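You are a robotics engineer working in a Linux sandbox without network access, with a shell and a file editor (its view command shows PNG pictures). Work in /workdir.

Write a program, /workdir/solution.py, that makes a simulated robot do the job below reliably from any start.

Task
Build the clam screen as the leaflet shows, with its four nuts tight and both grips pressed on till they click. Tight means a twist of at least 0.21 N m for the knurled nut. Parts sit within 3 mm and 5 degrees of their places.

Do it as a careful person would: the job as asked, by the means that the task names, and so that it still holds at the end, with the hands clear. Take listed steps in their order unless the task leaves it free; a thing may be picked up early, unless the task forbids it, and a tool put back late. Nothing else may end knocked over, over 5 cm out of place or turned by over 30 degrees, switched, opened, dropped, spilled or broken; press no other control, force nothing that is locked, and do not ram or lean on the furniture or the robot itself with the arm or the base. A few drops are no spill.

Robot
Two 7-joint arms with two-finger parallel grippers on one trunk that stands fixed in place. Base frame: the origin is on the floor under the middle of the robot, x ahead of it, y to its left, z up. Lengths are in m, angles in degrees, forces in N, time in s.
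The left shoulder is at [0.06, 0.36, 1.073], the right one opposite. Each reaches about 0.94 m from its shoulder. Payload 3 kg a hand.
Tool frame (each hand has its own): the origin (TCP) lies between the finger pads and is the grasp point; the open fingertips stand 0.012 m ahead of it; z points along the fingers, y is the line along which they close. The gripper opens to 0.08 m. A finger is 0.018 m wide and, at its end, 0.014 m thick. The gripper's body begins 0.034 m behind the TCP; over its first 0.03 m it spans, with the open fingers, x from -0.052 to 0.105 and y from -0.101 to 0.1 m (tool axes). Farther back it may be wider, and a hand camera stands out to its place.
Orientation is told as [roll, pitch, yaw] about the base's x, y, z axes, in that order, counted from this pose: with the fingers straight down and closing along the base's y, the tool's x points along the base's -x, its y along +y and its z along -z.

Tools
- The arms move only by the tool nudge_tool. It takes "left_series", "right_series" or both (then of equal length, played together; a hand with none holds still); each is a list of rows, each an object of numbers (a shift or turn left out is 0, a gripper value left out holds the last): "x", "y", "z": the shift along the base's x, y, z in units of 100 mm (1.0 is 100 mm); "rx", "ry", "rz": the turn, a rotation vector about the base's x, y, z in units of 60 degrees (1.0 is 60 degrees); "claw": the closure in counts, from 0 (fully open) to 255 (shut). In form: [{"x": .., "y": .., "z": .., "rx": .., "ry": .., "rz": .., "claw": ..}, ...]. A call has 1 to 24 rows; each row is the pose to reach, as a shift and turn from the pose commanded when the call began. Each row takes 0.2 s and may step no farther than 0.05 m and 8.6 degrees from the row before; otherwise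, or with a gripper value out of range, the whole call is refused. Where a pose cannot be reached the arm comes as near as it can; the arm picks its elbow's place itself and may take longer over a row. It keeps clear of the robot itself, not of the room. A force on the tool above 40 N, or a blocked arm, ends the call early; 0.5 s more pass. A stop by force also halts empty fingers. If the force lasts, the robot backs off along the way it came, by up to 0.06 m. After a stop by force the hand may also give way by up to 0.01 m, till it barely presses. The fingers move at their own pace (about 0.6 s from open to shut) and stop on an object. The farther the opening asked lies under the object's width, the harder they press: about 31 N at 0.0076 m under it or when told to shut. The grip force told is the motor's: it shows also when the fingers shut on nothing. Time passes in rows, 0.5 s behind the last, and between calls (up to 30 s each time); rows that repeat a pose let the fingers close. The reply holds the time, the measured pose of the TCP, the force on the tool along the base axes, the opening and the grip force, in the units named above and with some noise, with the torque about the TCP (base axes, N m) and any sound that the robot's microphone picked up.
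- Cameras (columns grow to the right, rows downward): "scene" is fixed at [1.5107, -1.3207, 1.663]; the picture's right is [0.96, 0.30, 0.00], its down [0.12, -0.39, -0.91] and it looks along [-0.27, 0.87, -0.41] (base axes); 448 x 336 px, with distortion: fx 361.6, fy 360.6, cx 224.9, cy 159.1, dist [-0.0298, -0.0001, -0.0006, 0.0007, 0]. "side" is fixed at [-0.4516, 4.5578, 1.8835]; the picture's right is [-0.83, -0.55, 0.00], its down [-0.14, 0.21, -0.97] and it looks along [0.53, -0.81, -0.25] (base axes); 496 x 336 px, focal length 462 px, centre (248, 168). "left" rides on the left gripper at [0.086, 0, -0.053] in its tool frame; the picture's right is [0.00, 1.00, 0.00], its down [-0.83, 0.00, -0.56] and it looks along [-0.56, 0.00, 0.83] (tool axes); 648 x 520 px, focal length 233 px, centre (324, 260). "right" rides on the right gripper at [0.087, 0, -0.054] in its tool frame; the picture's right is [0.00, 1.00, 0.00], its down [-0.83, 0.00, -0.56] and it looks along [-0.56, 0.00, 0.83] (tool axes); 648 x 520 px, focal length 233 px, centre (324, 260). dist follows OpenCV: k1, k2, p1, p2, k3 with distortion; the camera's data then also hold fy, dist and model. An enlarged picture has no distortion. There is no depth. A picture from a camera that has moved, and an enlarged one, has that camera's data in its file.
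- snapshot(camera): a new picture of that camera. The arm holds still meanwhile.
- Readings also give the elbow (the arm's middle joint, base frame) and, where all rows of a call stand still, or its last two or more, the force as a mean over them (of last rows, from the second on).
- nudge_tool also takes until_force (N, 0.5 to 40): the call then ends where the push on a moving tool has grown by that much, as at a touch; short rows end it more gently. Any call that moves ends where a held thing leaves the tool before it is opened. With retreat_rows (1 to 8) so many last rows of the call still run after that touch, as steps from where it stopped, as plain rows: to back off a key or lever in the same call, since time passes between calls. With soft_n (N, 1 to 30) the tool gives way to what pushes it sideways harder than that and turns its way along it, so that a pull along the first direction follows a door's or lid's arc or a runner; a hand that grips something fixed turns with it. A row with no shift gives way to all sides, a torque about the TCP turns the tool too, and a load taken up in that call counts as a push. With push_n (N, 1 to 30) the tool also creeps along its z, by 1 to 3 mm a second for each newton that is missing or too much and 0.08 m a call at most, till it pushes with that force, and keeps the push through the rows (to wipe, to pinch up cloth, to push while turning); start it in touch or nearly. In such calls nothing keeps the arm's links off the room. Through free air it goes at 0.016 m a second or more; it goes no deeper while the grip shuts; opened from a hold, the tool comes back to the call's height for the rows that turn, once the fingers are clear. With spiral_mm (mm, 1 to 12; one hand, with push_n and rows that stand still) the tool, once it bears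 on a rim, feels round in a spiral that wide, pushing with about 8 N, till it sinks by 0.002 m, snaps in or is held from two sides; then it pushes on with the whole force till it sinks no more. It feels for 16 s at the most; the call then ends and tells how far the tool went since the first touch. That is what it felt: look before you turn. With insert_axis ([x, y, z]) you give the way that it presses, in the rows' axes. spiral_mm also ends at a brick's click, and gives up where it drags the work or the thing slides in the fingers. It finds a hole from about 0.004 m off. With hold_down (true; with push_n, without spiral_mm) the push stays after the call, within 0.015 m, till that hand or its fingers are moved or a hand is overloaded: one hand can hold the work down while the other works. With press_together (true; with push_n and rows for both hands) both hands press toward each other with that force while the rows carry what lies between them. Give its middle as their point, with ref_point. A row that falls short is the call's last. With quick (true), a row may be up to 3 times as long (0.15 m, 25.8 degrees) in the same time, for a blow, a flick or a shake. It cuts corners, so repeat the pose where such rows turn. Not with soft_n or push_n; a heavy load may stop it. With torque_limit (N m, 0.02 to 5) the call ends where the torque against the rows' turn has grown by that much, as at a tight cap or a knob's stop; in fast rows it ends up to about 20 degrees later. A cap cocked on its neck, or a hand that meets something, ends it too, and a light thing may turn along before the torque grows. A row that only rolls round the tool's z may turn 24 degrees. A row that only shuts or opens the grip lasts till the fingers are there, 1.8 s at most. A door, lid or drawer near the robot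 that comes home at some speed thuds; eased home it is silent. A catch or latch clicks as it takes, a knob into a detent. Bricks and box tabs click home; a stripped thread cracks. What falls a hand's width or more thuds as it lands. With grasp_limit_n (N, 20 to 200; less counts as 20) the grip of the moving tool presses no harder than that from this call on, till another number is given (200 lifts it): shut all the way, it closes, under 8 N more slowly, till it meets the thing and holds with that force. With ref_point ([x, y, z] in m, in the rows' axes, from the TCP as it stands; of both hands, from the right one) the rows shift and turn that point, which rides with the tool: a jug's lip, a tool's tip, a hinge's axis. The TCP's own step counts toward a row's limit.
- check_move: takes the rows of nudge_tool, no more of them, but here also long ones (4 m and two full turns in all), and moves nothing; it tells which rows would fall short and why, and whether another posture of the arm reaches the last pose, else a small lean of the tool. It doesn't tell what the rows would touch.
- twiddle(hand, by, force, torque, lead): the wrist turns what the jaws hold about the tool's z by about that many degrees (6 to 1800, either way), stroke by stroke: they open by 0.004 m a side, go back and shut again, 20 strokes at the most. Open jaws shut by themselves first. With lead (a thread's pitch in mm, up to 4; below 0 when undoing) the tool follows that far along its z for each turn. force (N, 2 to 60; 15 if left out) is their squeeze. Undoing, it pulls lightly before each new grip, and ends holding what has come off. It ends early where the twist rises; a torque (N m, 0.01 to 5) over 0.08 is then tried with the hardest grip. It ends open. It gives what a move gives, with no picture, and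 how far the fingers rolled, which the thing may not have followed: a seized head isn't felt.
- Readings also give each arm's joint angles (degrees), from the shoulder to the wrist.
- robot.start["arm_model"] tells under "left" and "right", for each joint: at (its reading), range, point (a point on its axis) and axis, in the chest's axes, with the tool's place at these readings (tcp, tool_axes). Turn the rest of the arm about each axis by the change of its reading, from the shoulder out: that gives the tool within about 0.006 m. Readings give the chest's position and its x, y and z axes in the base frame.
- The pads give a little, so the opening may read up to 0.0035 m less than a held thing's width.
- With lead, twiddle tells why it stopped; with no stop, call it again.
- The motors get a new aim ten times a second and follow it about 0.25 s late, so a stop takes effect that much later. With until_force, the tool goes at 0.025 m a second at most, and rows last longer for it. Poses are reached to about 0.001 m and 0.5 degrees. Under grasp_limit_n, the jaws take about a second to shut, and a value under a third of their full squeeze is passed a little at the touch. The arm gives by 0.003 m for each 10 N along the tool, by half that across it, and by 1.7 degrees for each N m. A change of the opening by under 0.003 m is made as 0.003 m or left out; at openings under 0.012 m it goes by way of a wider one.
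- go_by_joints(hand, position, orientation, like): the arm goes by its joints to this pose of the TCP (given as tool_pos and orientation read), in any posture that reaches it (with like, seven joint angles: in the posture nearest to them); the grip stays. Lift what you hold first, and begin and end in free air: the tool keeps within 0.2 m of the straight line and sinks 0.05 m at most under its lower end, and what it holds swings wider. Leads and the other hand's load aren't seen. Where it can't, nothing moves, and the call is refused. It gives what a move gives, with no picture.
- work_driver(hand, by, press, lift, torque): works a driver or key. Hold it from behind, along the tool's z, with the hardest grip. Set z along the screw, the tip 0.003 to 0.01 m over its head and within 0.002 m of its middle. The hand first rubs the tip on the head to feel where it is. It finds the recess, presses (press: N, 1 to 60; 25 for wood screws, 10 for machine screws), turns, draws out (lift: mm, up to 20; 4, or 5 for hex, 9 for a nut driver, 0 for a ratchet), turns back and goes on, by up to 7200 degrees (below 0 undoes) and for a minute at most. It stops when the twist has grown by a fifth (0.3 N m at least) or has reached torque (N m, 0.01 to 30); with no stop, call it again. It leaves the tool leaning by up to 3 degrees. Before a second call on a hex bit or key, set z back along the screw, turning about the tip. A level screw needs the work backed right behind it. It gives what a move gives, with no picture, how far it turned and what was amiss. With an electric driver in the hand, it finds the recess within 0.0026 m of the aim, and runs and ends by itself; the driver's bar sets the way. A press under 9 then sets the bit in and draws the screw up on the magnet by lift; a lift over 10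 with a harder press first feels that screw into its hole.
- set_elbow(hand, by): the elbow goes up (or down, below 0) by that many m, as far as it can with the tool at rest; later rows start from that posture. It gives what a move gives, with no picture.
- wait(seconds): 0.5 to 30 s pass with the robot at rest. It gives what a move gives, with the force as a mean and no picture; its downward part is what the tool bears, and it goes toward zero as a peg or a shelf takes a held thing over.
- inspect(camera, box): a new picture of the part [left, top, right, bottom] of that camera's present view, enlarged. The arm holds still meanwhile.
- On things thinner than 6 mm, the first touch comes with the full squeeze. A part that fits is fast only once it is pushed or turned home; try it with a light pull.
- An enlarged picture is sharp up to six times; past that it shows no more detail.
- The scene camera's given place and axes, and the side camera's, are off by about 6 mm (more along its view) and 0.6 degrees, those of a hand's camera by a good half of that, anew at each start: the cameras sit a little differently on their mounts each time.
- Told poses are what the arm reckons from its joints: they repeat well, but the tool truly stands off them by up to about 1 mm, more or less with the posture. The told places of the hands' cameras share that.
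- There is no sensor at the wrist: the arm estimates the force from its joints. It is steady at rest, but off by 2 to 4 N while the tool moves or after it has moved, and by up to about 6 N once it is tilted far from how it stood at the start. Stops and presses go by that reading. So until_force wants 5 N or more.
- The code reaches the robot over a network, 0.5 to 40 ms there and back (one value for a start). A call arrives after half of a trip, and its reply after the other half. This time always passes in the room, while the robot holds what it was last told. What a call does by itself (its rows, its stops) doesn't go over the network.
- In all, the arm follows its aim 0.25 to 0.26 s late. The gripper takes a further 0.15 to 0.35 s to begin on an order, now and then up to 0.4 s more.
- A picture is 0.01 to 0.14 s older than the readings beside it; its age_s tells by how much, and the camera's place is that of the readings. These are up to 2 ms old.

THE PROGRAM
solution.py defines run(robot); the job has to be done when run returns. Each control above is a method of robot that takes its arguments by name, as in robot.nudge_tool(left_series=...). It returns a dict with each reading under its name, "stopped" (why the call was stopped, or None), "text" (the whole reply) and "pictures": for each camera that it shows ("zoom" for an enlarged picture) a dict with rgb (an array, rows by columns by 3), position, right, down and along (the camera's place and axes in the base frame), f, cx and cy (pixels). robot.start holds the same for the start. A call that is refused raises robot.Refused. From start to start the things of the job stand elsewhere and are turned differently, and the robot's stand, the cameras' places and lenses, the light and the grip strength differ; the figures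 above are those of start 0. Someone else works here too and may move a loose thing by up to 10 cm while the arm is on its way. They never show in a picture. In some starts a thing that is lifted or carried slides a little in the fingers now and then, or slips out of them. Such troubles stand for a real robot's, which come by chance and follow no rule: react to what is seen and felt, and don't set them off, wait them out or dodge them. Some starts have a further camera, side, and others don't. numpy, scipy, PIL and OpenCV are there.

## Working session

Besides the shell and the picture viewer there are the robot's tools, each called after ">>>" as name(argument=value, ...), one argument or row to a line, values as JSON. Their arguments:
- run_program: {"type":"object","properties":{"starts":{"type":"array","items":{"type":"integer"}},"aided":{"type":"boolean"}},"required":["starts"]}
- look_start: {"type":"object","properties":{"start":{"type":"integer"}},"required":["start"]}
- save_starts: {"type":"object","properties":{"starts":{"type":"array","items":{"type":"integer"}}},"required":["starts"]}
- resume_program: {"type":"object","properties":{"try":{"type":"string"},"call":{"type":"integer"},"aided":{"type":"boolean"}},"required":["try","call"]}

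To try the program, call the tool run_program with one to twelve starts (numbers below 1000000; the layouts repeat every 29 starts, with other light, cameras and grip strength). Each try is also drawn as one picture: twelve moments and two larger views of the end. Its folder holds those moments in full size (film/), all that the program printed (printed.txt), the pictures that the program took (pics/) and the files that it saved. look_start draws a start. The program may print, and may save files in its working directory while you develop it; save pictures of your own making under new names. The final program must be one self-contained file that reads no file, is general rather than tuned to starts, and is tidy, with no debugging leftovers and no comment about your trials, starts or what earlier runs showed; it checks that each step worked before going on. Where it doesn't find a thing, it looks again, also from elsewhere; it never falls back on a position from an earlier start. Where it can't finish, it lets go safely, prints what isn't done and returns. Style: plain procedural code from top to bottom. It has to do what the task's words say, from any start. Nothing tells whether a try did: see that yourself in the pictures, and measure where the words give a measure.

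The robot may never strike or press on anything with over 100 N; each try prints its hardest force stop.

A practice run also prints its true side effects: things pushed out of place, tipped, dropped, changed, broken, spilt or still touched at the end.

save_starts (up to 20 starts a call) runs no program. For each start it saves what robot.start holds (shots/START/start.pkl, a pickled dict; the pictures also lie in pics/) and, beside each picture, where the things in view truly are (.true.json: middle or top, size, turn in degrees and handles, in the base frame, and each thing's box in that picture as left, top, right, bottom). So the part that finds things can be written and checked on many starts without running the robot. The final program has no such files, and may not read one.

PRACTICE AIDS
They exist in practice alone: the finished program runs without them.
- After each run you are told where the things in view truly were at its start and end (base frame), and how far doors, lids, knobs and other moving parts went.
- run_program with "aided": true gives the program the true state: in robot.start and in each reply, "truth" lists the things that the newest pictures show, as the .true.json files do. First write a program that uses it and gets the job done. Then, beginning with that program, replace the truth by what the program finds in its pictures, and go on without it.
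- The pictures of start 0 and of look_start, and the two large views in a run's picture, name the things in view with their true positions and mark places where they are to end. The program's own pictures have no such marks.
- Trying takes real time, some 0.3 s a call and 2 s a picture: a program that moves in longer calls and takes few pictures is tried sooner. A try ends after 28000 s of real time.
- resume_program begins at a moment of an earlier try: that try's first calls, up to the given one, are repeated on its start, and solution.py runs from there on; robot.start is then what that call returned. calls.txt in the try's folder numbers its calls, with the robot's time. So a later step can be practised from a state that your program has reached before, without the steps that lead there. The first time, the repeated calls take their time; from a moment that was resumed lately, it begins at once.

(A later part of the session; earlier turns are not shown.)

>>> run_program(
  starts=[0,1,2,3,4,6,8,9,10,11,12,13],
  aided=true,
)

```text
start 0: the program ran to its end; ended at 811 s after 422 calls; force stops 0; side effects: none; picture: runs/022_start0/film.png
truly, at the start (base frame, m): screen frame middle [0.874, -0.042, 0.749], turned 100.0 degrees; notched strip middle [0.786, 0.16, 0.74], turned -1.0 degrees; clamp strip middle [0.787, 0.214, 0.736], turned -1.0 degrees; notched strip middle [0.787, 0.268, 0.74], turned -1.0 degrees; clamp strip middle [0.78, 0.438, 0.724], turned -151.0 degrees; screen bar middle [0.65, -0.438, 0.738], turned 19.0 degrees; screen bar middle [0.691, -0.424, 0.738], turned 19.0 degrees; screen bar middle [0.732, -0.411, 0.738], turned 19.0 degrees; screen bar middle [0.773, -0.397, 0.738], turned 19.0 degrees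; screen bar middle [0.814, -0.383, 0.738], turned 19.0 degrees; screen bar middle [0.854, -0.37, 0.738], turned 19.0 degrees; screen bar middle [0.896, -0.356, 0.738], turned -161.0 degrees; hand grip middle [0.683, 0.015, 0.732], turned 91.0 degrees; hand grip middle [0.581, -0.054, 0.732], turned 36.0 degrees; knurled nut middle [0.593, 0.175, 0.729], turned -103.0 degrees; knurled nut middle [0.621, 0.025, 0.729], turned -101.0 degrees
truly, at the end (base frame, m): screen frame middle [0.675, -0.02, 0.749], turned 91.0 degrees; notched strip middle [0.589, -0.022, 0.748], turned 91.0 degrees; clamp strip middle [0.759, -0.02, 0.76], turned -89.0 degrees; notched strip middle [0.759, -0.02, 0.748], turned -89.0 degrees; clamp strip middle [0.583, -0.021, 0.76], turned -92.0 degrees; screen bar middle [0.673, 0.012, 0.752], turned 91.0 degrees; screen bar middle [0.675, -0.12, 0.752], turned 91.0 degrees; screen bar middle [0.675, -0.087, 0.752], turned 91.0 degrees; screen bar middle [0.674, -0.054, 0.752], turned 91.0 degrees; screen bar middle [0.673, -0.021, 0.752], turned 91.0 degrees; screen bar middle [0.673, 0.045, 0.752], turned 91.0 degrees; screen bar middle [0.672, 0.078, 0.752], turned -89.0 degrees; hand grip middle [0.632, 0.442, 0.732], turned -73.0 degrees; hand grip middle [0.63, -0.578, 0.732], turned 60.0 degrees; knurled nut middle [0.593, 0.175, 0.729], turned -103.0 degrees; knurled nut middle [0.617, 0.325, 0.729], turned -105.0 degrees
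Not in place or not fast: clamp strip, nut, nut, nut, nut, g

start 1: the program ran to its end; ended at 1763 s after 617 calls; force stops 0; side effects: none; picture: runs/022_start1/film.png
truly, at the start (base frame, m): screen frame middle [0.854, -0.04, 0.749], turned -83.0 degrees; notched strip middle [0.806, 0.174, 0.74], turned -1.0 degrees; clamp strip middle [0.807, 0.228, 0.736], turned -1.0 degrees; notched strip middle [0.808, 0.282, 0.74], turned -1.0 degrees; clamp strip middle [0.835, 0.38, 0.732], turned -20.0 degrees; screen bar middle [0.632, -0.388, 0.738], turned 3.0 degrees; screen bar middle [0.675, -0.385, 0.738], turned 3.0 degrees; screen bar middle [0.718, -0.383, 0.738], turned 3.0 degrees; screen bar middle [0.761, -0.38, 0.738], turned 3.0 degrees; screen bar middle [0.804, -0.378, 0.738], turned 3.0 degrees; screen bar middle [0.846, -0.375, 0.738], turned 3.0 degrees; screen bar middle [0.891, -0.373, 0.738], turned -177.0 degrees; hand grip middle [0.607, 0.135, 0.732], turned -70.0 degrees; hand grip middle [0.686, -0.182, 0.732], turned 87.0 degrees; knurled nut middle [0.696, -0.053, 0.729], turned -97.0 degrees; knurled nut middle [0.623, -0.204, 0.729], turned -129.0 degrees
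truly, at the end (base frame, m): screen frame middle [0.667, -0.011, 0.749], turned -91.0 degrees; notched strip middle [0.581, -0.01, 0.748], turned -91.0 degrees; clamp strip middle [0.581, -0.01, 0.76], turned 89.0 degrees; notched strip middle [0.752, -0.012, 0.748], turned -91.0 degrees; clamp strip middle [0.752, -0.013, 0.76], turned -91.0 degrees; screen bar middle [0.665, -0.077, 0.752], turned 89.0 degrees; screen bar middle [0.664, -0.11, 0.752], turned 89.0 degrees; screen bar middle [0.666, -0.044, 0.752], turned 89.0 degrees; screen bar middle [0.666, -0.011, 0.752], turned 89.0 degrees; screen bar middle [0.667, 0.022, 0.752], turned 89.0 degrees; screen bar middle [0.667, 0.055, 0.752], turned 89.0 degrees; screen bar middle [0.667, 0.088, 0.752], turned -91.0 degrees; hand grip middle [0.665, -0.149, 0.77], turned 81.0 degrees; hand grip middle [0.669, 0.127, 0.77], turned -91.0 degrees; knurled nut middle [0.58, -0.145, 0.774], turned -12.0 degrees; knurled nut middle [0.75, -0.147, 0.774], turned -45.0 degrees
The screen is built.

start 2: the program ran to its end; ended at 1792 s after 654 calls; force stops 0; side effects: none; picture: runs/022_start2/film.png
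truly, at the start (base frame, m): screen frame middle [0.776, 0.0, 0.749], turned 92.0 degrees; notched strip middle [0.743, 0.445, 0.728], turned 2.0 degrees; clamp strip middle [0.747, 0.266, 0.736], turned 9.0 degrees; notched strip middle [0.739, 0.32, 0.74], turned 9.0 degrees; clamp strip middle [0.731, 0.373, 0.736], turned 9.0 degrees; screen bar middle [0.651, -0.288, 0.738], turned -6.0 degrees; screen bar middle [0.693, -0.292, 0.738], turned -6.0 degrees; screen bar middle [0.736, -0.296, 0.738], turned -6.0 degrees; screen bar middle [0.779, -0.3, 0.738], turned -6.0 degrees; screen bar middle [0.822, -0.304, 0.738], turned -6.0 degrees; screen bar middle [0.865, -0.308, 0.738], turned -6.0 degrees; screen bar middle [0.909, -0.313, 0.738], turned 174.0 degrees; hand grip middle [0.604, 0.03, 0.732], turned 154.0 degrees; hand grip middle [0.591, -0.104, 0.732], turned 93.0 degrees; knurled nut middle [0.572, -0.195, 0.729], turned 60.0 degrees; knurled nut middle [0.639, -0.034, 0.729], turned 101.0 degrees
truly, at the end (base frame, m): screen frame middle [0.654, -0.001, 0.749], turned 92.0 degrees; notched strip middle [0.569, -0.004, 0.748], turned -88.0 degrees; clamp strip middle [0.569, -0.004, 0.76], turned 92.0 degrees; notched strip middle [0.74, 0.001, 0.748], turned 92.0 degrees; clamp strip middle [0.739, 0.001, 0.76], turned 91.0 degrees; screen bar middle [0.658, -0.1, 0.752], turned 92.0 degrees; screen bar middle [0.657, -0.067, 0.752], turned 92.0 degrees; screen bar middle [0.655, -0.035, 0.752], turned 92.0 degrees; screen bar middle [0.655, -0.001, 0.752], turned 92.0 degrees; screen bar middle [0.654, 0.032, 0.752], turned 92.0 degrees; screen bar middle [0.652, 0.064, 0.752], turned 92.0 degrees; screen bar middle [0.652, 0.098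, 0.752], turned -88.0 degrees; hand grip middle [0.658, -0.139, 0.77], turned 81.0 degrees; hand grip middle [0.65, 0.137, 0.77], turned -115.0 degrees; knurled nut middle [0.743, -0.134, 0.774], turned 130.0 degrees; knurled nut middle [0.735, 0.136, 0.774], turned 154.0 degrees
The screen is built.

start 3: the program ran to its end; ended at 1789 s after 672 calls; force stops 0; side effects: none; picture: runs/022_start3/film.png
truly, at the start (base frame, m): screen frame middle [0.816, -0.131, 0.749], turned -93.0 degrees; notched strip middle [0.799, 0.095, 0.74], turned 2.0 degrees; clamp strip middle [0.798, 0.149, 0.736], turned 2.0 degrees; notched strip middle [0.796, 0.203, 0.74], turned 2.0 degrees; clamp strip middle [0.794, 0.257, 0.736], turned 2.0 degrees; screen bar middle [0.628, -0.472, 0.738], turned 13.0 degrees; screen bar middle [0.67, -0.462, 0.738], turned 13.0 degrees; screen bar middle [0.712, -0.452, 0.738], turned 13.0 degrees; screen bar middle [0.754, -0.442, 0.738], turned 13.0 degrees; screen bar middle [0.796, -0.433, 0.738], turned 13.0 degrees; screen bar middle [0.838, -0.423, 0.738], turned 13.0 degrees; screen bar middle [0.881, -0.413, 0.738], turned -167.0 degrees; hand grip middle [0.608, 0.044, 0.732], turned -111.0 degrees; hand grip middle [0.641, -0.086, 0.732], turned 18.0 degrees; knurled nut middle [0.663, 0.034, 0.729], turned -132.0 degrees; knurled nut middle [0.605, 0.164, 0.729], turned -98.0 degrees
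truly, at the end (base frame, m): screen frame middle [0.667, -0.089, 0.749], turned -91.0 degrees; notched strip middle [0.581, -0.089, 0.748], turned 89.0 degrees; clamp strip middle [0.581, -0.089, 0.76], turned 89.0 degrees; notched strip middle [0.752, -0.091, 0.748], turned -91.0 degrees; clamp strip middle [0.751, -0.091, 0.76], turned -91.0 degrees; screen bar middle [0.665, -0.123, 0.752], turned 89.0 degrees; screen bar middle [0.665, -0.189, 0.752], turned 89.0 degrees; screen bar middle [0.665, -0.156, 0.752], turned 89.0 degrees; screen bar middle [0.666, -0.09, 0.752], turned 89.0 degrees; screen bar middle [0.667, -0.057, 0.752], turned 89.0 degrees; screen bar middle [0.667, -0.023, 0.752], turned 89.0 degrees; screen bar middle [0.668, 0.009, 0.752], turned -91.0 degrees; hand grip middle [0.664, -0.227, 0.77], turned 100.0 degrees; hand grip middle [0.669, 0.049, 0.77], turned -91.0 degrees; knurled nut middle [0.579, -0.223, 0.774], turned -47.0 degrees; knurled nut middle [0.754, 0.044, 0.774], turned -31.0 degrees
The screen is built.

start 4: the program ran to its end; ended at 1825 s after 652 calls; force stops 0; side effects: none; picture: runs/022_start4/film.png
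truly, at the start (base frame, m): screen frame middle [0.805, -0.177, 0.749], turned 10.0 degrees; notched strip middle [0.835, 0.139, 0.74], turned -4.0 degrees; clamp strip middle [0.838, 0.192, 0.736], turned -4.0 degrees; notched strip middle [0.842, 0.246, 0.74], turned -4.0 degrees; clamp strip middle [0.808, 0.36, 0.732], turned -159.0 degrees; screen bar middle [0.677, -0.418, 0.738], turned -6.0 degrees; screen bar middle [0.719, -0.423, 0.738], turned -6.0 degrees; screen bar middle [0.762, -0.428, 0.738], turned -6.0 degrees; screen bar middle [0.805, -0.433, 0.738], turned -6.0 degrees; screen bar middle [0.848, -0.438, 0.738], turned -6.0 degrees; screen bar middle [0.89, -0.442, 0.738], turned -6.0 degrees; screen bar middle [0.934, -0.447, 0.738], turned 174.0 degrees; hand grip middle [0.596, -0.15, 0.732], turned 62.0 degrees; hand grip middle [0.623, 0.049, 0.732], turned -19.0 degrees; knurled nut middle [0.596, -0.283, 0.729], turned 119.0 degrees; knurled nut middle [0.65, 0.108, 0.729], turned 12.0 degrees
truly, at the end (base frame, m): screen frame middle [0.668, -0.04, 0.749], turned 89.0 degrees; notched strip middle [0.583, -0.039, 0.748], turned -91.0 degrees; clamp strip middle [0.583, -0.038, 0.76], turned -91.0 degrees; notched strip middle [0.754, -0.041, 0.748], turned -91.0 degrees; clamp strip middle [0.754, -0.041, 0.76], turned 89.0 degrees; screen bar middle [0.667, -0.139, 0.752], turned 89.0 degrees; screen bar middle [0.669, -0.106, 0.752], turned 89.0 degrees; screen bar middle [0.668, -0.073, 0.752], turned 89.0 degrees; screen bar middle [0.67, -0.04, 0.752], turned 89.0 degrees; screen bar middle [0.67, -0.007, 0.752], turned 89.0 degrees; screen bar middle [0.67, 0.026, 0.752], turned 89.0 degrees; screen bar middle [0.67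, 0.059, 0.752], turned -91.0 degrees; hand grip middle [0.67, 0.098, 0.77], turned -91.0 degrees; hand grip middle [0.666, -0.178, 0.77], turned 60.0 degrees; knurled nut middle [0.751, -0.176, 0.774], turned -172.0 degrees; knurled nut middle [0.581, -0.174, 0.774], turned 60.0 degrees
The screen is built.

start 6: the program ran to its end; ended at 2167 s after 852 calls; force stops 0; side effects: none; picture: runs/022_start6/film.png
truly, at the start (base frame, m): screen frame middle [0.779, 0.083, 0.749], turned -87.0 degrees; notched strip middle [0.739, 0.298, 0.74], turned 10.0 degrees; clamp strip middle [0.73, 0.351, 0.736], turned 10.0 degrees; notched strip middle [0.72, 0.405, 0.74], turned 10.0 degrees; clamp strip middle [0.711, 0.458, 0.736], turned 10.0 degrees; screen bar middle [0.578, -0.286, 0.738], turned -5.0 degrees; screen bar middle [0.621, -0.29, 0.738], turned -5.0 degrees; screen bar middle [0.664, -0.294, 0.738], turned -5.0 degrees; screen bar middle [0.707, -0.298, 0.738], turned -5.0 degrees; screen bar middle [0.75, -0.302, 0.738], turned -5.0 degrees; screen bar middle [0.792, -0.306, 0.738], turned -5.0 degrees; screen bar middle [0.837, -0.311, 0.738], turned 175.0 degrees; hand grip middle [0.567, 0.065, 0.732], turned -162.0 degrees; hand grip middle [0.92, -0.234, 0.732], turned -168.0 degrees; knurled nut middle [0.676, -0.109, 0.729], turned 95.0 degrees; knurled nut middle [0.892, -0.126, 0.729], turned 86.0 degrees
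truly, at the end (base frame, m): screen frame middle [0.664, 0.019, 0.749], turned -86.0 degrees; notched strip middle [0.58, 0.013, 0.748], turned 94.0 degrees; clamp strip middle [0.579, 0.013, 0.76], turned 94.0 degrees; notched strip middle [0.749, 0.025, 0.748], turned 94.0 degrees; clamp strip middle [0.749, 0.025, 0.76], turned 94.0 degrees; screen bar middle [0.669, -0.047, 0.752], turned 94.0 degrees; screen bar middle [0.672, -0.08, 0.752], turned 94.0 degrees; screen bar middle [0.667, -0.014, 0.752], turned 94.0 degrees; screen bar middle [0.665, 0.019, 0.752], turned 94.0 degrees; screen bar middle [0.662, 0.052, 0.752], turned 94.0 degrees; screen bar middle [0.66, 0.084, 0.752], turned 94.0 degrees; screen bar middle [0.657, 0.118, 0.752], turned -86.0 degrees; hand grip middle [0.654, 0.157, 0.77], turned 68.0 degrees; hand grip middle [0.678, -0.416, 0.732], turned 74.0 degrees; knurled nut middle [0.759, -0.109, 0.774], turned -166.0 degrees; knurled nut middle [0.59, -0.122, 0.774], turned 163.0 degrees
Not in place or not fast: grip.

start 8: the program ran to its end; ended at 1554 s after 590 calls; force stops 0; side effects: none; picture: runs/022_start8/film.png
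truly, at the start (base frame, m): screen frame middle [0.779, 0.0, 0.749], turned -89.0 degrees; notched strip middle [0.738, 0.203, 0.74], turned 7.0 degrees; clamp strip middle [0.772, 0.266, 0.736], turned 3.0 degrees; notched strip middle [0.733, 0.443, 0.728], turned -5.0 degrees; clamp strip middle [0.866, 0.32, 0.736], turned 179.0 degrees; screen bar middle [0.677, -0.318, 0.738], turned 1.0 degrees; screen bar middle [0.72, -0.317, 0.738], turned 1.0 degrees; screen bar middle [0.763, -0.316, 0.738], turned 1.0 degrees; screen bar middle [0.806, -0.315, 0.738], turned 1.0 degrees; screen bar middle [0.849, -0.315, 0.738], turned 1.0 degrees; screen bar middle [0.892, -0.314, 0.738], turned 1.0 degrees; screen bar middle [0.936, -0.313, 0.738], turned -179.0 degrees; hand grip middle [0.536, -0.092, 0.732], turned -39.0 degrees; hand grip middle [0.581, -0.006, 0.732], turned -90.0 degrees; knurled nut middle [0.627, -0.037, 0.729], turned -1.0 degrees; knurled nut middle [0.611, 0.061, 0.729], turned 93.0 degrees
truly, at the end (base frame, m): screen frame middle [0.656, -0.029, 0.749], turned -83.0 degrees; notched strip middle [0.571, -0.039, 0.748], turned 97.0 degrees; clamp strip middle [0.741, -0.018, 0.76], turned 97.0 degrees; notched strip middle [0.741, -0.017, 0.748], turned -83.0 degrees; clamp strip middle [0.571, -0.04, 0.76], turned 97.0 degrees; screen bar middle [0.645, 0.07, 0.752], turned 97.0 degrees; screen bar middle [0.668, -0.126, 0.752], turned 97.0 degrees; screen bar middle [0.664, -0.093, 0.752], turned 97.0 degrees; screen bar middle [0.661, -0.06, 0.752], turned 97.0 degrees; screen bar middle [0.656, -0.028, 0.752], turned 97.0 degrees; screen bar middle [0.652, 0.005, 0.752], turned 97.0 degrees; screen bar middle [0.649, 0.038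, 0.752], turned -83.0 degrees; hand grip middle [0.615, -0.447, 0.732], turned -89.0 degrees; hand grip middle [0.58, 0.326, 0.732], turned 77.0 degrees; knurled nut middle [0.555, 0.095, 0.774], turned 90.0 degrees; knurled nut middle [0.723, 0.116, 0.774], turned 170.0 degrees
Not in place or not fast: nut, grip, grip.

start 9: the program ran to its end; ended at 1779 s after 654 calls; force stops 0; side effects: none; picture: runs/022_start9/film.png
truly, at the start (base frame, m): screen frame middle [0.797, -0.084, 0.749], turned -98.0 degrees; notched strip middle [0.753, 0.174, 0.74], turned 0.0 degrees; clamp strip middle [0.855, 0.222, 0.736], turned 2.0 degrees; notched strip middle [0.813, 0.275, 0.737], turned 0.0 degrees; clamp strip middle [0.673, 0.399, 0.727], turned -33.0 degrees; screen bar middle [0.646, -0.371, 0.738], turned -5.0 degrees; screen bar middle [0.689, -0.375, 0.738], turned -5.0 degrees; screen bar middle [0.732, -0.379, 0.738], turned -5.0 degrees; screen bar middle [0.774, -0.383, 0.738], turned -5.0 degrees; screen bar middle [0.817, -0.387, 0.738], turned -5.0 degrees; screen bar middle [0.86, -0.391, 0.738], turned -5.0 degrees; screen bar middle [0.904, -0.395, 0.738], turned 175.0 degrees; hand grip middle [0.59, 0.082, 0.732], turned 108.0 degrees; hand grip middle [0.546, -0.217, 0.732], turned -141.0 degrees; knurled nut middle [0.568, -0.086, 0.729], turned -126.0 degrees; knurled nut middle [0.634, -0.088, 0.729], turned -92.0 degrees
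truly, at the end (base frame, m): screen frame middle [0.64, -0.032, 0.749], turned -94.0 degrees; notched strip middle [0.555, -0.027, 0.748], turned -94.0 degrees; clamp strip middle [0.725, -0.038, 0.76], turned -94.0 degrees; notched strip middle [0.725, -0.037, 0.748], turned -94.0 degrees; clamp strip middle [0.555, -0.027, 0.76], turned -94.0 degrees; screen bar middle [0.634, -0.131, 0.752], turned 87.0 degrees; screen bar middle [0.637, -0.098, 0.752], turned 86.0 degrees; screen bar middle [0.639, -0.065, 0.752], turned 86.0 degrees; screen bar middle [0.641, -0.032, 0.752], turned 86.0 degrees; screen bar middle [0.642, 0.001, 0.752], turned 86.0 degrees; screen bar middle [0.645, 0.034, 0.752], turned -94.0 degrees; screen bar middle [0.648, 0.067, 0.752], turned -94.0 degrees; hand grip middle [0.631, -0.17, 0.77], turned 91.0 degrees; hand grip middle [0.649, 0.106, 0.77], turned -104.0 degrees; knurled nut middle [0.734, 0.097, 0.774], turned 156.0 degrees; knurled nut middle [0.716, -0.172, 0.774], turned 7.0 degrees
The screen is built.

start 10: the program ran to its end; ended at 1521 s after 510 calls; force stops 0; side effects: none; picture: runs/022_start10/film.png
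truly, at the start (base frame, m): screen frame middle [0.787, -0.007, 0.749], turned -90.0 degrees; notched strip middle [0.798, 0.244, 0.74], turned 0.0 degrees; clamp strip middle [0.799, 0.298, 0.736], turned 0.0 degrees; notched strip middle [0.799, 0.352, 0.74], turned 0.0 degrees; clamp strip middle [0.749, 0.414, 0.734], turned 175.0 degrees; screen bar middle [0.655, -0.398, 0.738], turned 18.0 degrees; screen bar middle [0.696, -0.385, 0.738], turned 18.0 degrees; screen bar middle [0.737, -0.372, 0.738], turned 18.0 degrees; screen bar middle [0.778, -0.359, 0.738], turned 18.0 degrees; screen bar middle [0.819, -0.345, 0.738], turned 18.0 degrees; screen bar middle [0.86, -0.332, 0.738], turned 18.0 degrees; screen bar middle [0.902, -0.319, 0.738], turned -162.0 degrees; hand grip middle [0.731, 0.174, 0.732], turned 176.0 degrees; hand grip middle [0.617, -0.01, 0.732], turned -91.0 degrees; knurled nut middle [0.655, 0.16, 0.729], turned 23.0 degrees; knurled nut middle [0.555, -0.063, 0.729], turned 133.0 degrees
truly, at the end (base frame, m): screen frame middle [0.664, 0.019, 0.749], turned -89.0 degrees; notched strip middle [0.58, 0.019, 0.748], turned 90.0 degrees; clamp strip middle [0.58, 0.018, 0.76], turned -90.0 degrees; notched strip middle [0.75, 0.02, 0.748], turned -90.0 degrees; clamp strip middle [0.75, 0.02, 0.76], turned -89.0 degrees; screen bar middle [0.667, -0.08, 0.752], turned 90.0 degrees; screen bar middle [0.666, -0.047, 0.752], turned 90.0 degrees; screen bar middle [0.665, -0.014, 0.752], turned 90.0 degrees; screen bar middle [0.665, 0.019, 0.752], turned 90.0 degrees; screen bar middle [0.665, 0.052, 0.752], turned 90.0 degrees; screen bar middle [0.665, 0.085, 0.752], turned 90.0 degrees; screen bar middle [0.665, 0.118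, 0.752], turned -90.0 degrees; hand grip middle [0.581, -0.256, 0.732], turned -71.0 degrees; knurled nut middle [0.578, 0.153, 0.774], turned 94.0 degrees; knurled nut middle [0.581, -0.117, 0.775], turned -156.0 degrees; bar cradle middle [0.776, -0.359, 0.729], turned -72.0 degrees
The right hand is not parked: an arm fell short
Not in place or not fast: nut, grip, grip.

start 11: the program ran to its end; ended at 1803 s after 671 calls; force stops 0; side effects: none; picture: runs/022_start11/film.png
truly, at the start (base frame, m): screen frame middle [0.8, -0.116, 0.749], turned -88.0 degrees; notched strip middle [0.739, 0.088, 0.74], turned -3.0 degrees; clamp strip middle [0.742, 0.142, 0.736], turned -3.0 degrees; notched strip middle [0.745, 0.196, 0.74], turned -3.0 degrees; clamp strip middle [0.769, 0.321, 0.731], turned -33.0 degrees; screen bar middle [0.605, -0.472, 0.738], turned -1.0 degrees; screen bar middle [0.648, -0.472, 0.738], turned -1.0 degrees; screen bar middle [0.691, -0.473, 0.738], turned -1.0 degrees; screen bar middle [0.734, -0.473, 0.738], turned -1.0 degrees; screen bar middle [0.777, -0.473, 0.738], turned -1.0 degrees; screen bar middle [0.82, -0.474, 0.738], turned -1.0 degrees; screen bar middle [0.864, -0.474, 0.738], turned 179.0 degrees; hand grip middle [0.557, 0.012, 0.732], turned -45.0 degrees; hand grip middle [0.676, -0.311, 0.732], turned 2.0 degrees; knurled nut middle [0.614, -0.196, 0.729], turned 118.0 degrees; knurled nut middle [0.607, -0.12, 0.729], turned -53.0 degrees
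truly, at the end (base frame, m): screen frame middle [0.621, -0.091, 0.749], turned -90.0 degrees; notched strip middle [0.536, -0.092, 0.748], turned 90.0 degrees; clamp strip middle [0.536, -0.092, 0.76], turned 91.0 degrees; notched strip middle [0.706, -0.09, 0.748], turned -90.0 degrees; clamp strip middle [0.706, -0.091, 0.76], turned -90.0 degrees; screen bar middle [0.621, -0.124, 0.752], turned 90.0 degrees; screen bar middle [0.621, -0.19, 0.752], turned 90.0 degrees; screen bar middle [0.621, -0.157, 0.752], turned 90.0 degrees; screen bar middle [0.621, -0.091, 0.752], turned 90.0 degrees; screen bar middle [0.62, -0.058, 0.752], turned 90.0 degrees; screen bar middle [0.621, -0.025, 0.752], turned 90.0 degrees; screen bar middle [0.62, 0.008, 0.752], turned -90.0 degrees; hand grip middle [0.62, 0.047, 0.77], turned 107.0 degrees; hand grip middle [0.621, -0.229, 0.77], turned -172.0 degrees; knurled nut middle [0.706, -0.226, 0.774], turned -148.0 degrees; knurled nut middle [0.705, 0.044, 0.774], turned 24.0 degrees
The screen is built.

start 12: the program ran to its end; ended at 1675 s after 600 calls; force stops 0; side effects: none; picture: runs/022_start12/film.png
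truly, at the start (base frame, m): screen frame middle [0.775, -0.081, 0.749], turned -86.0 degrees; notched strip middle [0.739, 0.133, 0.74], turned -7.0 degrees; clamp strip middle [0.745, 0.186, 0.736], turned -7.0 degrees; notched strip middle [0.752, 0.24, 0.74], turned -7.0 degrees; clamp strip middle [0.706, 0.373, 0.727], turned 143.0 degrees; screen bar middle [0.599, -0.429, 0.738], turned 3.0 degrees; screen bar middle [0.642, -0.427, 0.738], turned 3.0 degrees; screen bar middle [0.685, -0.425, 0.738], turned 3.0 degrees; screen bar middle [0.728, -0.422, 0.738], turned 3.0 degrees; screen bar middle [0.771, -0.42, 0.738], turned 3.0 degrees; screen bar middle [0.814, -0.418, 0.738], turned 3.0 degrees; screen bar middle [0.858, -0.416, 0.738], turned -177.0 degrees; hand grip middle [0.552, 0.074, 0.732], turned -72.0 degrees; hand grip middle [0.564, -0.016, 0.732], turned -155.0 degrees; knurled nut middle [0.63, -0.242, 0.729], turned 133.0 degrees; knurled nut middle [0.622, 0.064, 0.729], turned 67.0 degrees
truly, at the end (base frame, m): screen frame middle [0.63, -0.06, 0.749], turned -87.0 degrees; notched strip middle [0.545, -0.064, 0.748], turned 93.0 degrees; clamp strip middle [0.545, -0.065, 0.76], turned 93.0 degrees; notched strip middle [0.715, -0.056, 0.748], turned -87.0 degrees; clamp strip middle [0.715, -0.055, 0.76], turned 93.0 degrees; screen bar middle [0.628, 0.006, 0.752], turned -87.0 degrees; screen bar middle [0.636, -0.159, 0.752], turned 93.0 degrees; screen bar middle [0.635, -0.126, 0.752], turned 93.0 degrees; screen bar middle [0.633, -0.093, 0.752], turned 93.0 degrees; screen bar middle [0.631, -0.06, 0.752], turned 93.0 degrees; screen bar middle [0.63, -0.027, 0.752], turned 93.0 degrees; screen bar middle [0.626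, 0.039, 0.752], turned 93.0 degrees; hand grip middle [0.622, 0.077, 0.77], turned 85.0 degrees; hand grip middle [0.637, -0.198, 0.77], turned -97.0 degrees; knurled nut middle [0.721, -0.191, 0.774], turned -134.0 degrees; knurled nut middle [0.538, 0.07, 0.774], turned 140.0 degrees
The screen is built.

start 13: the program ran to its end; ended at 1861 s after 681 calls; force stops 1, the hardest at 40 N; side effects: none; picture: runs/022_start13/film.png
truly, at the start (base frame, m): screen frame middle [0.785, 0.006, 0.749], turned -86.0 degrees; notched strip middle [0.779, 0.227, 0.74], turned -5.0 degrees; clamp strip middle [0.784, 0.281, 0.736], turned -5.0 degrees; notched strip middle [0.788, 0.335, 0.74], turned -5.0 degrees; clamp strip middle [0.774, 0.422, 0.731], turned 168.0 degrees; screen bar middle [0.592, -0.3, 0.738], turned -15.0 degrees; screen bar middle [0.633, -0.311, 0.738], turned -15.0 degrees; screen bar middle [0.675, -0.322, 0.738], turned -15.0 degrees; screen bar middle [0.716, -0.334, 0.738], turned -15.0 degrees; screen bar middle [0.758, -0.345, 0.738], turned -15.0 degrees; screen bar middle [0.799, -0.356, 0.738], turned -15.0 degrees; screen bar middle [0.842, -0.368, 0.738], turned 165.0 degrees; hand grip middle [0.569, -0.016, 0.732], turned -174.0 degrees; hand grip middle [0.633, -0.147, 0.732], turned -121.0 degrees; knurled nut middle [0.643, -0.002, 0.729], turned 130.0 degrees; knurled nut middle [0.569, -0.071, 0.729], turned 52.0 degrees
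truly, at the end (base frame, m): screen frame middle [0.664, 0.01, 0.749], turned -86.0 degrees; notched strip middle [0.579, 0.003, 0.748], turned 94.0 degrees; clamp strip middle [0.749, 0.016, 0.76], turned -86.0 degrees; notched strip middle [0.75, 0.016, 0.748], turned -86.0 degrees; clamp strip middle [0.579, 0.005, 0.76], turned 94.0 degrees; screen bar middle [0.671, -0.09, 0.752], turned 94.0 degrees; screen bar middle [0.67, -0.056, 0.752], turned 94.0 degrees; screen bar middle [0.668, -0.023, 0.752], turned 94.0 degrees; screen bar middle [0.665, 0.009, 0.752], turned 94.0 degrees; screen bar middle [0.662, 0.043, 0.752], turned -86.0 degrees; screen bar middle [0.66, 0.076, 0.752], turned 94.0 degrees; screen bar middle [0.658, 0.108, 0.752], turned 94.0 degrees; hand grip middle [0.673, -0.128, 0.77], turned 100.0 degrees; hand grip middle [0.655, 0.148, 0.77], turned -80.0 degrees; knurled nut middle [0.57, 0.139, 0.774], turned -150.0 degrees; knurled nut middle [0.588, -0.13, 0.774], turned 115.0 degrees
The screen is built.
```

```bash
cd /workdir && cp -r src src_v3
sed -i "s/elif w\[0\]=='down': out.append(w\[1\])/elif w[0]=='down': out.append('' if abs(float(w[1]))<3 else w[1])/; s/in('touch','pressed','felt','spiral')/in('touch','pressed')/" lg.py; python3 lg.py 022 1100 | sed 's/  */ /g; s/|[LR]ba@[0-9]* |/|/g'
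```

```text
0 |sh@17 |sh@19 |sh@21 <<the fingers do not hold the grip check_hold @23 c72>> |sh@27 |sh@29 |DRAG |Lbl@35 |Lbl@40 ! 6 (left hand): the held thing left th! <<stopped in row 6 (left hand): the held thing@42 c150>> |Lbl@46 |Rba@56 |Rba@66 |Rba@76 |Lre@86 <<the hands cannot get at a clamp strip fill <@91 c341>> |Lre@95 17.1 <<a clamp strip is not seen in its seat put_in@102 c382>> <<a clamp strip is not in sight fill < build@106 c393>> <<a clamp strip is not in sight fill < build@110 c403>> <<a clamp strip is not in sight fill < build@114 c412>> <<a clamp strip is not in sight fill < build@118 c421>> END 811s
1 |sh@17 |sh@19 |sh@21 |sh@23 |sh@25 |DRAG |Lbl@31 |Lbl@36 |Rba@46 |Rba@56 |Rba@66 |Lre@76 |Lre@81 |Lnu@86 6.3 tw tw tw T |Rnu@91 5.8 tw tw tw T |Lnu@96 5.7 tw tw tw T |Rnu@101 6.4 tw tw tw T |Rgr@106 8.8 t-1.4 !heard: snap! p-2.5 |Lgr@112 <<stopped in row 7 (left hand): the force on t@114 c572>> |Lgr@118 7.9 t0.2 !heard: snap! p-1.4 END 1763s
2 |sh@17 |sh@19 |sh@21 |sh@23 |sh@25 <<the fingers do not hold the grip check_hold @27 c96>> |sh@31 |DRAG |Lbl@37 <<the hands cannot get at a notched strip fill@42 c153>> <<the hands cannot get at a notched strip fill@46 c164>> |Lbl@50 |Rba@60 |Rba@70 |Rba@80 |Lre@90 |Lre@95 |Lnu@100 6.1 tw tw tw T |Rnu@105 5.6 tw tw tw T |Rnu@110 6.3 tw tw T |Lnu@115 5.3 tw tw tw T |Rgr@120 8.3 t-0.0 !heard: snap! p-1.4 |Lgr@126 <<stopped in row 7 (left hand): the force on t@128 c610>> |Lgr@132 8.0 t-0.0 !heard: snap! p-1.4 END 1792s
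3 |sh@17 |sh@19 |sh@21 |sh@23 |sh@25 |DRAG |Lbl@31 |Lbl@36 |Rba@46 |Rba@56 |Rba@66 |Lre@76 |Lre@81 |Lnu@86 6.3 tw tw tw T |Rnu@91 6.2 tw tw T tw T |Rnu@97 5.5 tw tw T tw T |Lnu@103 5.5 tw tw tw T |Rgr@108 7.8 t0.0 !heard: snap! p-1.2 |Lgr@114 <<stopped in row 7 (left hand): the force on t@116 c626>> |Lgr@120 7.6 t-1.2 !heard: snap! p-2.4 END 1790s
4 |sh@17 |sh@19 |sh@21 |sh@23 |sh@25 |DRAG |DRAG |Lbl@35 |Lbl@40 |Rba@45 drawn |Rba@55 |Rba@65 |Rba@75 |Lre@80 |Lre@85 |Lnu@90 7.0 tw tw tw T |Rnu@95 5.9 tw tw tw T |Rnu@100 <<stopped in row 7 (right hand): the force on @102 c455>> |Rnu@106 5.8 tw tw tw T |Lnu@111 5.5 tw tw tw T |Rgr@116 7.3 t0.7 !heard: snap! p-0.6 |Lgr@122 <<stopped in row 7 (left hand): the force on t@124 c608>> |Lgr@128 7.4 t-0.2 !heard: snap! p-1.3 END 1825s
6 |sh@17 ! 8 (left hand): the held thing left th! <<stopped in row 8 (left hand): the held thing@19 c47>> |sh@23 |sh@25 |sh@27 |sh@29 |DRAG |Lbl@35 |Lbl@40 |Rba@50 |Rba@60 |Rba@70 |Lre@80 |Lre@85 |Lnu@90 6.0 tw tw tw T |Rnu@95 6.2 tw tw T tw T |Lnu@101 5.9 tw tw tw T |sh@106 <<a nut is not where it was seen take < shift_@108 c530>> |sh@112 <<stopped in row 5 (right hand): the arm was b@114 c547>> |sh@118 <<a nut is not where it was seen take < shift_@120 c565>> |sh@124 |Rnu@126 6.1 tw tw tw T |Lgr@131 8.0 t0.3 !heard: snap! p-1.1 |sh@137 |Rgr@139 <<an arm fell short play < travel < hover < pu@141 c697>> |Rgr@145 <<an arm fell short play < travel < hover < pu@147 c725>> |Rgr@151 <<an arm fell short play < travel < hover < pu@153 c755>> |Rgr@157 <<an arm fell short play < travel < hover < pu@159 c783>> |Rgr@163 <<an arm fell short play < travel < hover < pu@165 c812>> |Rgr@169 <<an arm fell short play < travel < hover < pu@171 c841>> END 2167s
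8 |sh@17 |sh@19 |sh@21 |sh@23 |sh@25 |DRAG |Lbl@31 |Lbl@36 |Rba@41 drawn |Rba@51 |Rba@61 |Rba@71 |Lre@76 |Lre@81 |Lnu@86 6.0 tw tw tw T |Rnu@91 7.6 tw tw tw T |Lnu@96 18.5 26.2 26.0 <<a nut does not go into its seat put_in < fil@104 c458>> ! 8 (left hand): the held thing left th! <<stopped in row 8 (left hand): the held thing@104 c460>> |Rnu@108 5.8 tw tw tw T <<a nut is not in sight fill < build@113 c523>> |Lnu@117 <<a nut is not where it was seen take < fill <@119 c536>> |Lnu@123 <<a nut is not where it was seen take < fill <@125 c551>> <<a nut is not in sight fill < build@129 c560>> |Lnu@133 <<a nut is not where it was seen take < fill <@135 c573>> |Lnu@139 <<a nut is not where it was seen take < fill <@141 c589>> END 1554s
9 |sh@17 |sh@19 |sh@21 |sh@23 |sh@25 |DRAG |Lbl@31 |Lbl@36 |Rba@46 |Rba@56 |Rba@63 |Rba@70 |Lre@80 |Lre@85 <<the frame is not where it was seen sight_fra@89 c333>> |Lre@93 |Lnu@98 5.8 tw tw tw T |Rnu@103 6.0 tw tw tw T |Lnu@108 5.9 tw tw tw T |Rnu@113 6.4 tw tw tw T |Rgr@118 8.0 t-0.3 !heard: snap! p-1.4 |Lgr@124 <<stopped in row 7 (left hand): the force on t@126 c609>> |Lgr@130 8.1 t-1.5 !heard: snap! p-2.8 END 1779s
10 |sh@17 |sh@19 |sh@21 |sh@23 |sh@25 |DRAG |Lbl@31 |Lbl@36 |Rba@46 |Rba@56 |Rba@66 |Lre@76 |Lre@81 |Lnu@86 6.5 tw tw tw tw T |Rnu@91 5.7 tw tw tw T |Lnu@96 6.1 tw tw tw T |Rnu@101 5.8 tw tw <<an arm fell short play < advance < move < ti@105 c502>> <<an arm fell short play < travel < survey_vie@105 c505>> <<an arm fell short play < travel < survey_vie@105 c506>> <<an arm fell short play < travel < survey_vie@105 c507>> <<an arm fell short play < travel < survey_vie@105 c508>> <<an arm fell short play < travel < survey_vie@105 c509>> END 1521s
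11 |sh@17 |sh@19 |sh@21 |sh@23 |DRAG |Lbl@29 |Lbl@34 |Rba@44 |Rba@54 |Rba@64 |Lre@74 |Lre@79 |Lnu@84 6.9 tw tw tw T |Rnu@89 6.1 tw tw tw T |Lnu@94 6.2 tw tw tw T |sh@99 |Rnu@101 5.3 tw tw tw T |Lgr@106 8.3 t-0.3 !heard: snap! p-1.3 |sh@112 |sh@114 |sh@116 |sh@118 |sh@120 |sh@122 <<the work does not advance build@124 c631>> |Rgr@128 7.8 t-0.1 !heard: snap! p-1.4 END 1803s
12 |sh@17 |sh@19 |sh@21 |sh@23 |sh@25 |DRAG |Lbl@31 |Lbl@36 |Rba@46 |Rba@56 |Rba@66 |Lre@76 |Lre@81 |Rnu@86 5.8 tw tw tw T |Rnu@91 5.9 tw tw tw T |Lnu@96 6.1 tw tw tw T |Lnu@101 5.5 tw tw tw T |Lgr@106 8.0 t0.8 !heard: snap! p-0.6 |Rgr@112 8.3 t-0.5 !heard: snap! p-1.5 END 1674s
13 |sh@18 |sh@20 |sh@22 |sh@24 |sh@26 |sh@28 |DRAG |Lbl@34 |Lbl@39 |Rba@49 |Rba@59 |Rba@69 |Lre@79 <<the hands cannot get at a clamp strip fill <@84 c324>> <<the hands cannot get at a clamp strip fill <@88 c336>> |Lre@92 6.2 |Lnu@99 <<the fingers do not hold the nut check_hold <@101 c384>> |Lnu@105 6.5 tw tw tw T |Rnu@110 6.1 tw tw tw T |Lnu@115 5.7 tw tw tw T |Rnu@120 6.1 tw tw tw T |Rgr@125 8.1 t-0.2 !heard: snap! p-1.3 |Lgr@131 <<stopped in row 7 (left hand): the force on t@133 c635>> |Lgr@137 8.3 t-0.4 !heard: snap! p-1.8 END 1861s
```

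```bash
cd /workdir && cat > sg.sh <<'EOF'
#!/bin/bash
# sg.sh run from to [width]: log lines between two view counts
awk -v a=$2 -v b=$3 '{n=substr($1,2)+0; if($1~/^\[/ && n>=a && n<=b && $4!="CHECKPOINT") print}' /workdir/runs/$1/log.txt | sed 's/ s\]/]/; s/head pan.*//; s/  */ /g' | cut -c1-${4:-230}
EOF
chmod +x sg.sh; ./sg.sh 022_start0 21 23; ./sg.sh 022_start2 25 27; echo; ./sg.sh 022_start0 40 48; echo; ./sg.sh 022_start0 91 106
```

```text
[21 c55 114s] take left grip [0.6835 0.015 0.7318] y90.44 t-0.2 seen 1.00 miss 0.26 other 1.40 -> grip [0.6837 0.015 0.732 ] y90.95 t-0.2 seen 1.00 miss 0.35 other 2.07 E-1,0,-0 y0 t88 hold [0. 0. 0.004] 0.039 2.138
[21 c58 119s] gripped l [0.683 0.0148 0.7357] off [-0.7 -0.2 -0.3] F [1.6, -0.3, 0.4] T [0.21, -0.02, 0.05] w 0.0222 30.8 
[21 c61 128s] set l [0.6314 0.4443 0.7366] off [-0.6 0.3 -0.4] F [0.5, 0.4, -0.2] T [0.01, -0.1, 0.12] w 0.0222 31 
[21 c63 131s] shift right 2.868 grip [ 0.63 -0.58 0.7325] y-21.10 t0.0
[23 c69 143s] take right grip [ 0.5813 -0.0546 0.7318] y-44.96 t-0.3 seen 0.98 miss 0.47 other 1.38 -> grip [ 0.5811 -0.054 0.732 ] y-45.55 t-0.4 seen 1.00 miss 0.54 other 1.87 E-0,0,0 y82 t88 hold [0. 0. 0.004] 0.039 1.813
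[23 c72 149s] gripped r [ 0.5806 -0.0545 0.7361] off [-0.6 -0.5 0.1] F [-2.4, -0.4, -2.0] T [0.09, -0.29, -0.01] w 0 22.7 
[23 c72 149s] TROUBLE the fingers do not hold the grip check_hold < take < shift_part < bring_frame < build
[25 c81 168s] take right nut [ 0.642 -0.1022 0.7314] y0.00 t-0.0 seen 0.83 miss 1.48 -> nut [ 0.642 -0.1017 0.729 ] y0.00 t-0.0 seen 0.85 miss 1.51 X hold [0. 0. 0.0055] 0.042 1.91
[25 c84 173s] gripped r [ 0.6415 -0.1019 0.7342] off [-0.5 -0.2 -0.3] F [-0.1, 1.9, 1.4] T [-0.22, 0.11, 0.05] w 0.0266 42.1 
[25 c87 181s] set r [ 0.6157 -0.4282 0.7352] off [-0.3 -0.2 0.2] F [1.6, 1.4, 0.8] T [-0.19, 0.05, 0.16] w 0.0266 42.4 
[25 c89 184s] shift right 2.497 grip [ 0.692 -0.454 0.7325] y-8.46 t0.0
[27 c93 192s] take right grip [ 0.5904 -0.1038 0.7318] y93.34 t-0.1 seen 0.67 miss 1.72 other 2.06 -> grip [ 0.5907 -0.1036 0.732 ] y93.37 t-0.6 seen 0.97 miss 0.35 other 1.73 E0,-0,-0 y-0 t88 hold [0. 0. 0.004] 0.039 1.767
[27 c96 198s] gripped r [ 0.5903 -0.1037 0.7361] off [-0.4 -0.1 0.1] F [-0.2, 1.8, 0.4] T [-0.18, 0.06, -0.06] w 0 32.5 
[27 c96 198s] TROUBLE the fingers do not hold the grip check_hold < take < shift_part < bring_frame < build

[40 c142 298s] seated blue 1 1.00 1.5
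[40 c142 298s] plan 2.659 left blue [0.7861 0.16 0.7402] y-0.73 t-0.3 seen 0.93 miss 1.02 blue [ 0.5912 -0.0207 0.748 ] y90.36 t-0.0 [ -0. -10. 0.]
[42 c146 303s] take left blue [0.7861 0.16 0.7402] y-0.73 t-0.3 seen 0.93 miss 1.02 -> blue [0.7859 0.1596 0.7409] y-0.54 t-0.8 seen 0.97 miss 0.90 E0,0,-1 y-0 t0 hold [-0.0505 0. -0.0014] 0.036 2.659
[42 c149 309s] gripped l [0.8366 0.1594 0.7477] off [0.6 0.3 0.1] F [0.3, 0.2, 0.9] T [-0.23, -0.19, 0.03] w 0.0218 31.4 
[42 c150 310s] !! nudge_tool stopped in row 6 (left hand): the held thing left the tool; the commanded pose is now the measured one
[42 c150 310s] TROUBLE stopped in row 6 (left hand): the held thing left the tool; the commanded pose is now the measured one move < lift < fill < build
[46 c162 330s] seated blue 4 0.00 0.0
[46 c162 330s] stock frame [ 0.6757 -0.02 0.7297] y90.53 t-0.1 seen 0.96 miss 0.54 bl re re ba ba ba ba ba ba ba nu nu nu nu gr gr ['E-1,1,1 y0 t0', 'E-1,0,0 y0 t0', 'E0,-0,1 y-0 t0', 'E-0,1,3 y1 t90', 'E-1,1,2 y0 t90', 'E-1,0,1 y
[46 c162 330s] plan 3.763 left blue [0.787 0.1595 0.739 ] y-0.17 t-0.4 seen 0.96 miss 0.83 blue [ 0.5907 -0.0207 0.7477] y90.53 t-0.1 [ -0. -30. 0.]
[48 c168 353s] take left blue [0.787 0.1595 0.739 ] y-0.17 t-0.4 seen 0.96 miss 0.83 -> blue [0.7861 0.1592 0.7453] y-0.21 t-2.5 seen 0.93 miss 0.99 E-0,1,-5 y0 t0 hold [-0.0616 0. -0.0253] 0.036 3.763
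[48 c171 359s] gripped l [0.8525 0.159 0.7522] off [0. 0. 1.] F [0.1, 1.4, 1.8] T [-0.23, 0.04, -0.03] w 0.0218 31.1 

[91 c341 640s] seated red 1 1.00 0.2
[91 c341 640s] TROUBLE the hands cannot get at a clamp strip fill < build
[95 c353 662s] seated red 4 0.00 0.0
[95 c353 662s] stock frame [ 0.6741 -0.0202 0.7304] y90.66 t0.1 seen 0.81 miss 0.56 re nu nu nu nu gr gr ['E-1,1,-1 y0 t0', 'X', 'E-0,0,-2 t0', 'E-1,1,-2 t0', 'X', 'E-0,0,-0 y-79 t88', 'E-1,-0,0 y79 t88']
[95 c353 662s] plan 2.175 left red [0.7809 0.4372 0.7247] y28.62 t0.2 seen 1.00 miss 0.05 red [ 0.5891 -0.0212 0.7609] y90.66 t0.1 [ 0. -0. 0.]
[97 c358 675s] take left red [0.7809 0.4372 0.7247] y28.62 t0.2 seen 1.00 miss 0.05 -> red [0.7809 0.4376 0.7244] y28.70 t-0.1 seen 1.00 miss 0.09 E-1,0,-0 y0 t0 hold [-0.05 0. 0.009] 0.036 2.175
[97 c361 681s] gripped l [0.8254 0.4622 0.7332] off [ 0.7 0.6 -0.1] F [-0.4, 0.1, 1.5] T [0.07, -0.23, -0.08] w 0.0213 31.1 
[98 c364 687s] held red [ 0.6341 -0.021 0.793 ] y90.46 t3.2 seen 0.88 miss 0.50 shift [-0.77 0.17 2.98] [-0. 3.39 -0.06]
[98 c364 687s] carried red E-0,0,-1 y1 t4 w 0.0213 31.0
[99 c366 689s] held red [ 0.5945 -0.0216 0.7915] y94.99 t5.4 seen 0.81 miss 0.82 shift [-0.05 2.84 2.65] [-0.18 2.28 -2.98]
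[99 c366 689s] carried red E-0,1,-1 y0 t7 w 0.022 31.4
[99 c366 689s] frame frame [ 0.674 -0.0203 0.73 ] y90.72 t-0.0 seen 0.86 miss 0.60 E1,0,0 y0 t0 [0.07 0.16 1.34]
[99 c367 690s] entry l [0.5898 0.0317 0.795 ] off [1.7 1. 1. ] F [5.3, 2.2, 1.5] T [-0.28, -0.14, 0.81] w 0.0227 30.9 
[99 c369 696s] felt 19.0 [2.9 1.8 3.5] False
[99 c370 697s] down 17.1 [4.9 0.7 0.7] True
[100 c373 701s] held red [ 0.6285 -0.0177 0.7845] y86.75 t10.0 seen 0.71 miss 0.27 shift [ 1.34 -2.21 10.05] [ 0.76 10.09 2.24]
[100 c373 701s] carried red E-1,1,-0 y0 t11 w 0.0213 30.6
[101 c375 703s] held red [ 0.5833 -0.0205 0.7833] y86.77 t10.2 seen 0.71 miss 0.22 shift [ 0.51 -0.1 1.98] [0.03 0.44 0.1 ]
[101 c375 703s] carried red E-0,-0,2 y0 t10 w 0.0213 30.7
[101 c375 703s] frame frame [ 0.6733 -0.0202 0.73 ] y90.79 t-0.0 seen 0.82 miss 0.91 E2,0,0 y0 t0 [0.07 0.19 1.36]
[101 c376 704s] entry l [0.5852 0.0326 0.7961] off [-2.1 -0.5 -0.3] F [0.1, 1.2, -1.2] T [-0.13, 0.19, -0.46] w 0.0213 31.2 
[101 c378 710s] felt 16.5 [-1.5 -0.4 0.5] False
[101 c379 712s] down -0.8 [0.2 0. 0.1] False
[102 c382 715s] seated red 1 0.96 12.5
[102 c382 715s] TROUBLE a clamp strip is not seen in its seat put_in < fill < build
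[106 c393 734s] seated red 4 0.96 13.2
[106 c393 734s] stock frame [ 0.6742 -0.02 0.7302] y90.61 t0.1 seen 0.78 miss 0.39 nu nu nu nu gr gr ['X', 'X', 'E-1,1,-2 t0', 'E-1,0,-2 t0', 'E-0,-0,-1 y-80 t88', 'E-1,-0,-0 y78 t88']
[106 c393 734s] TROUBLE a clamp strip is not in sight fill < build
```

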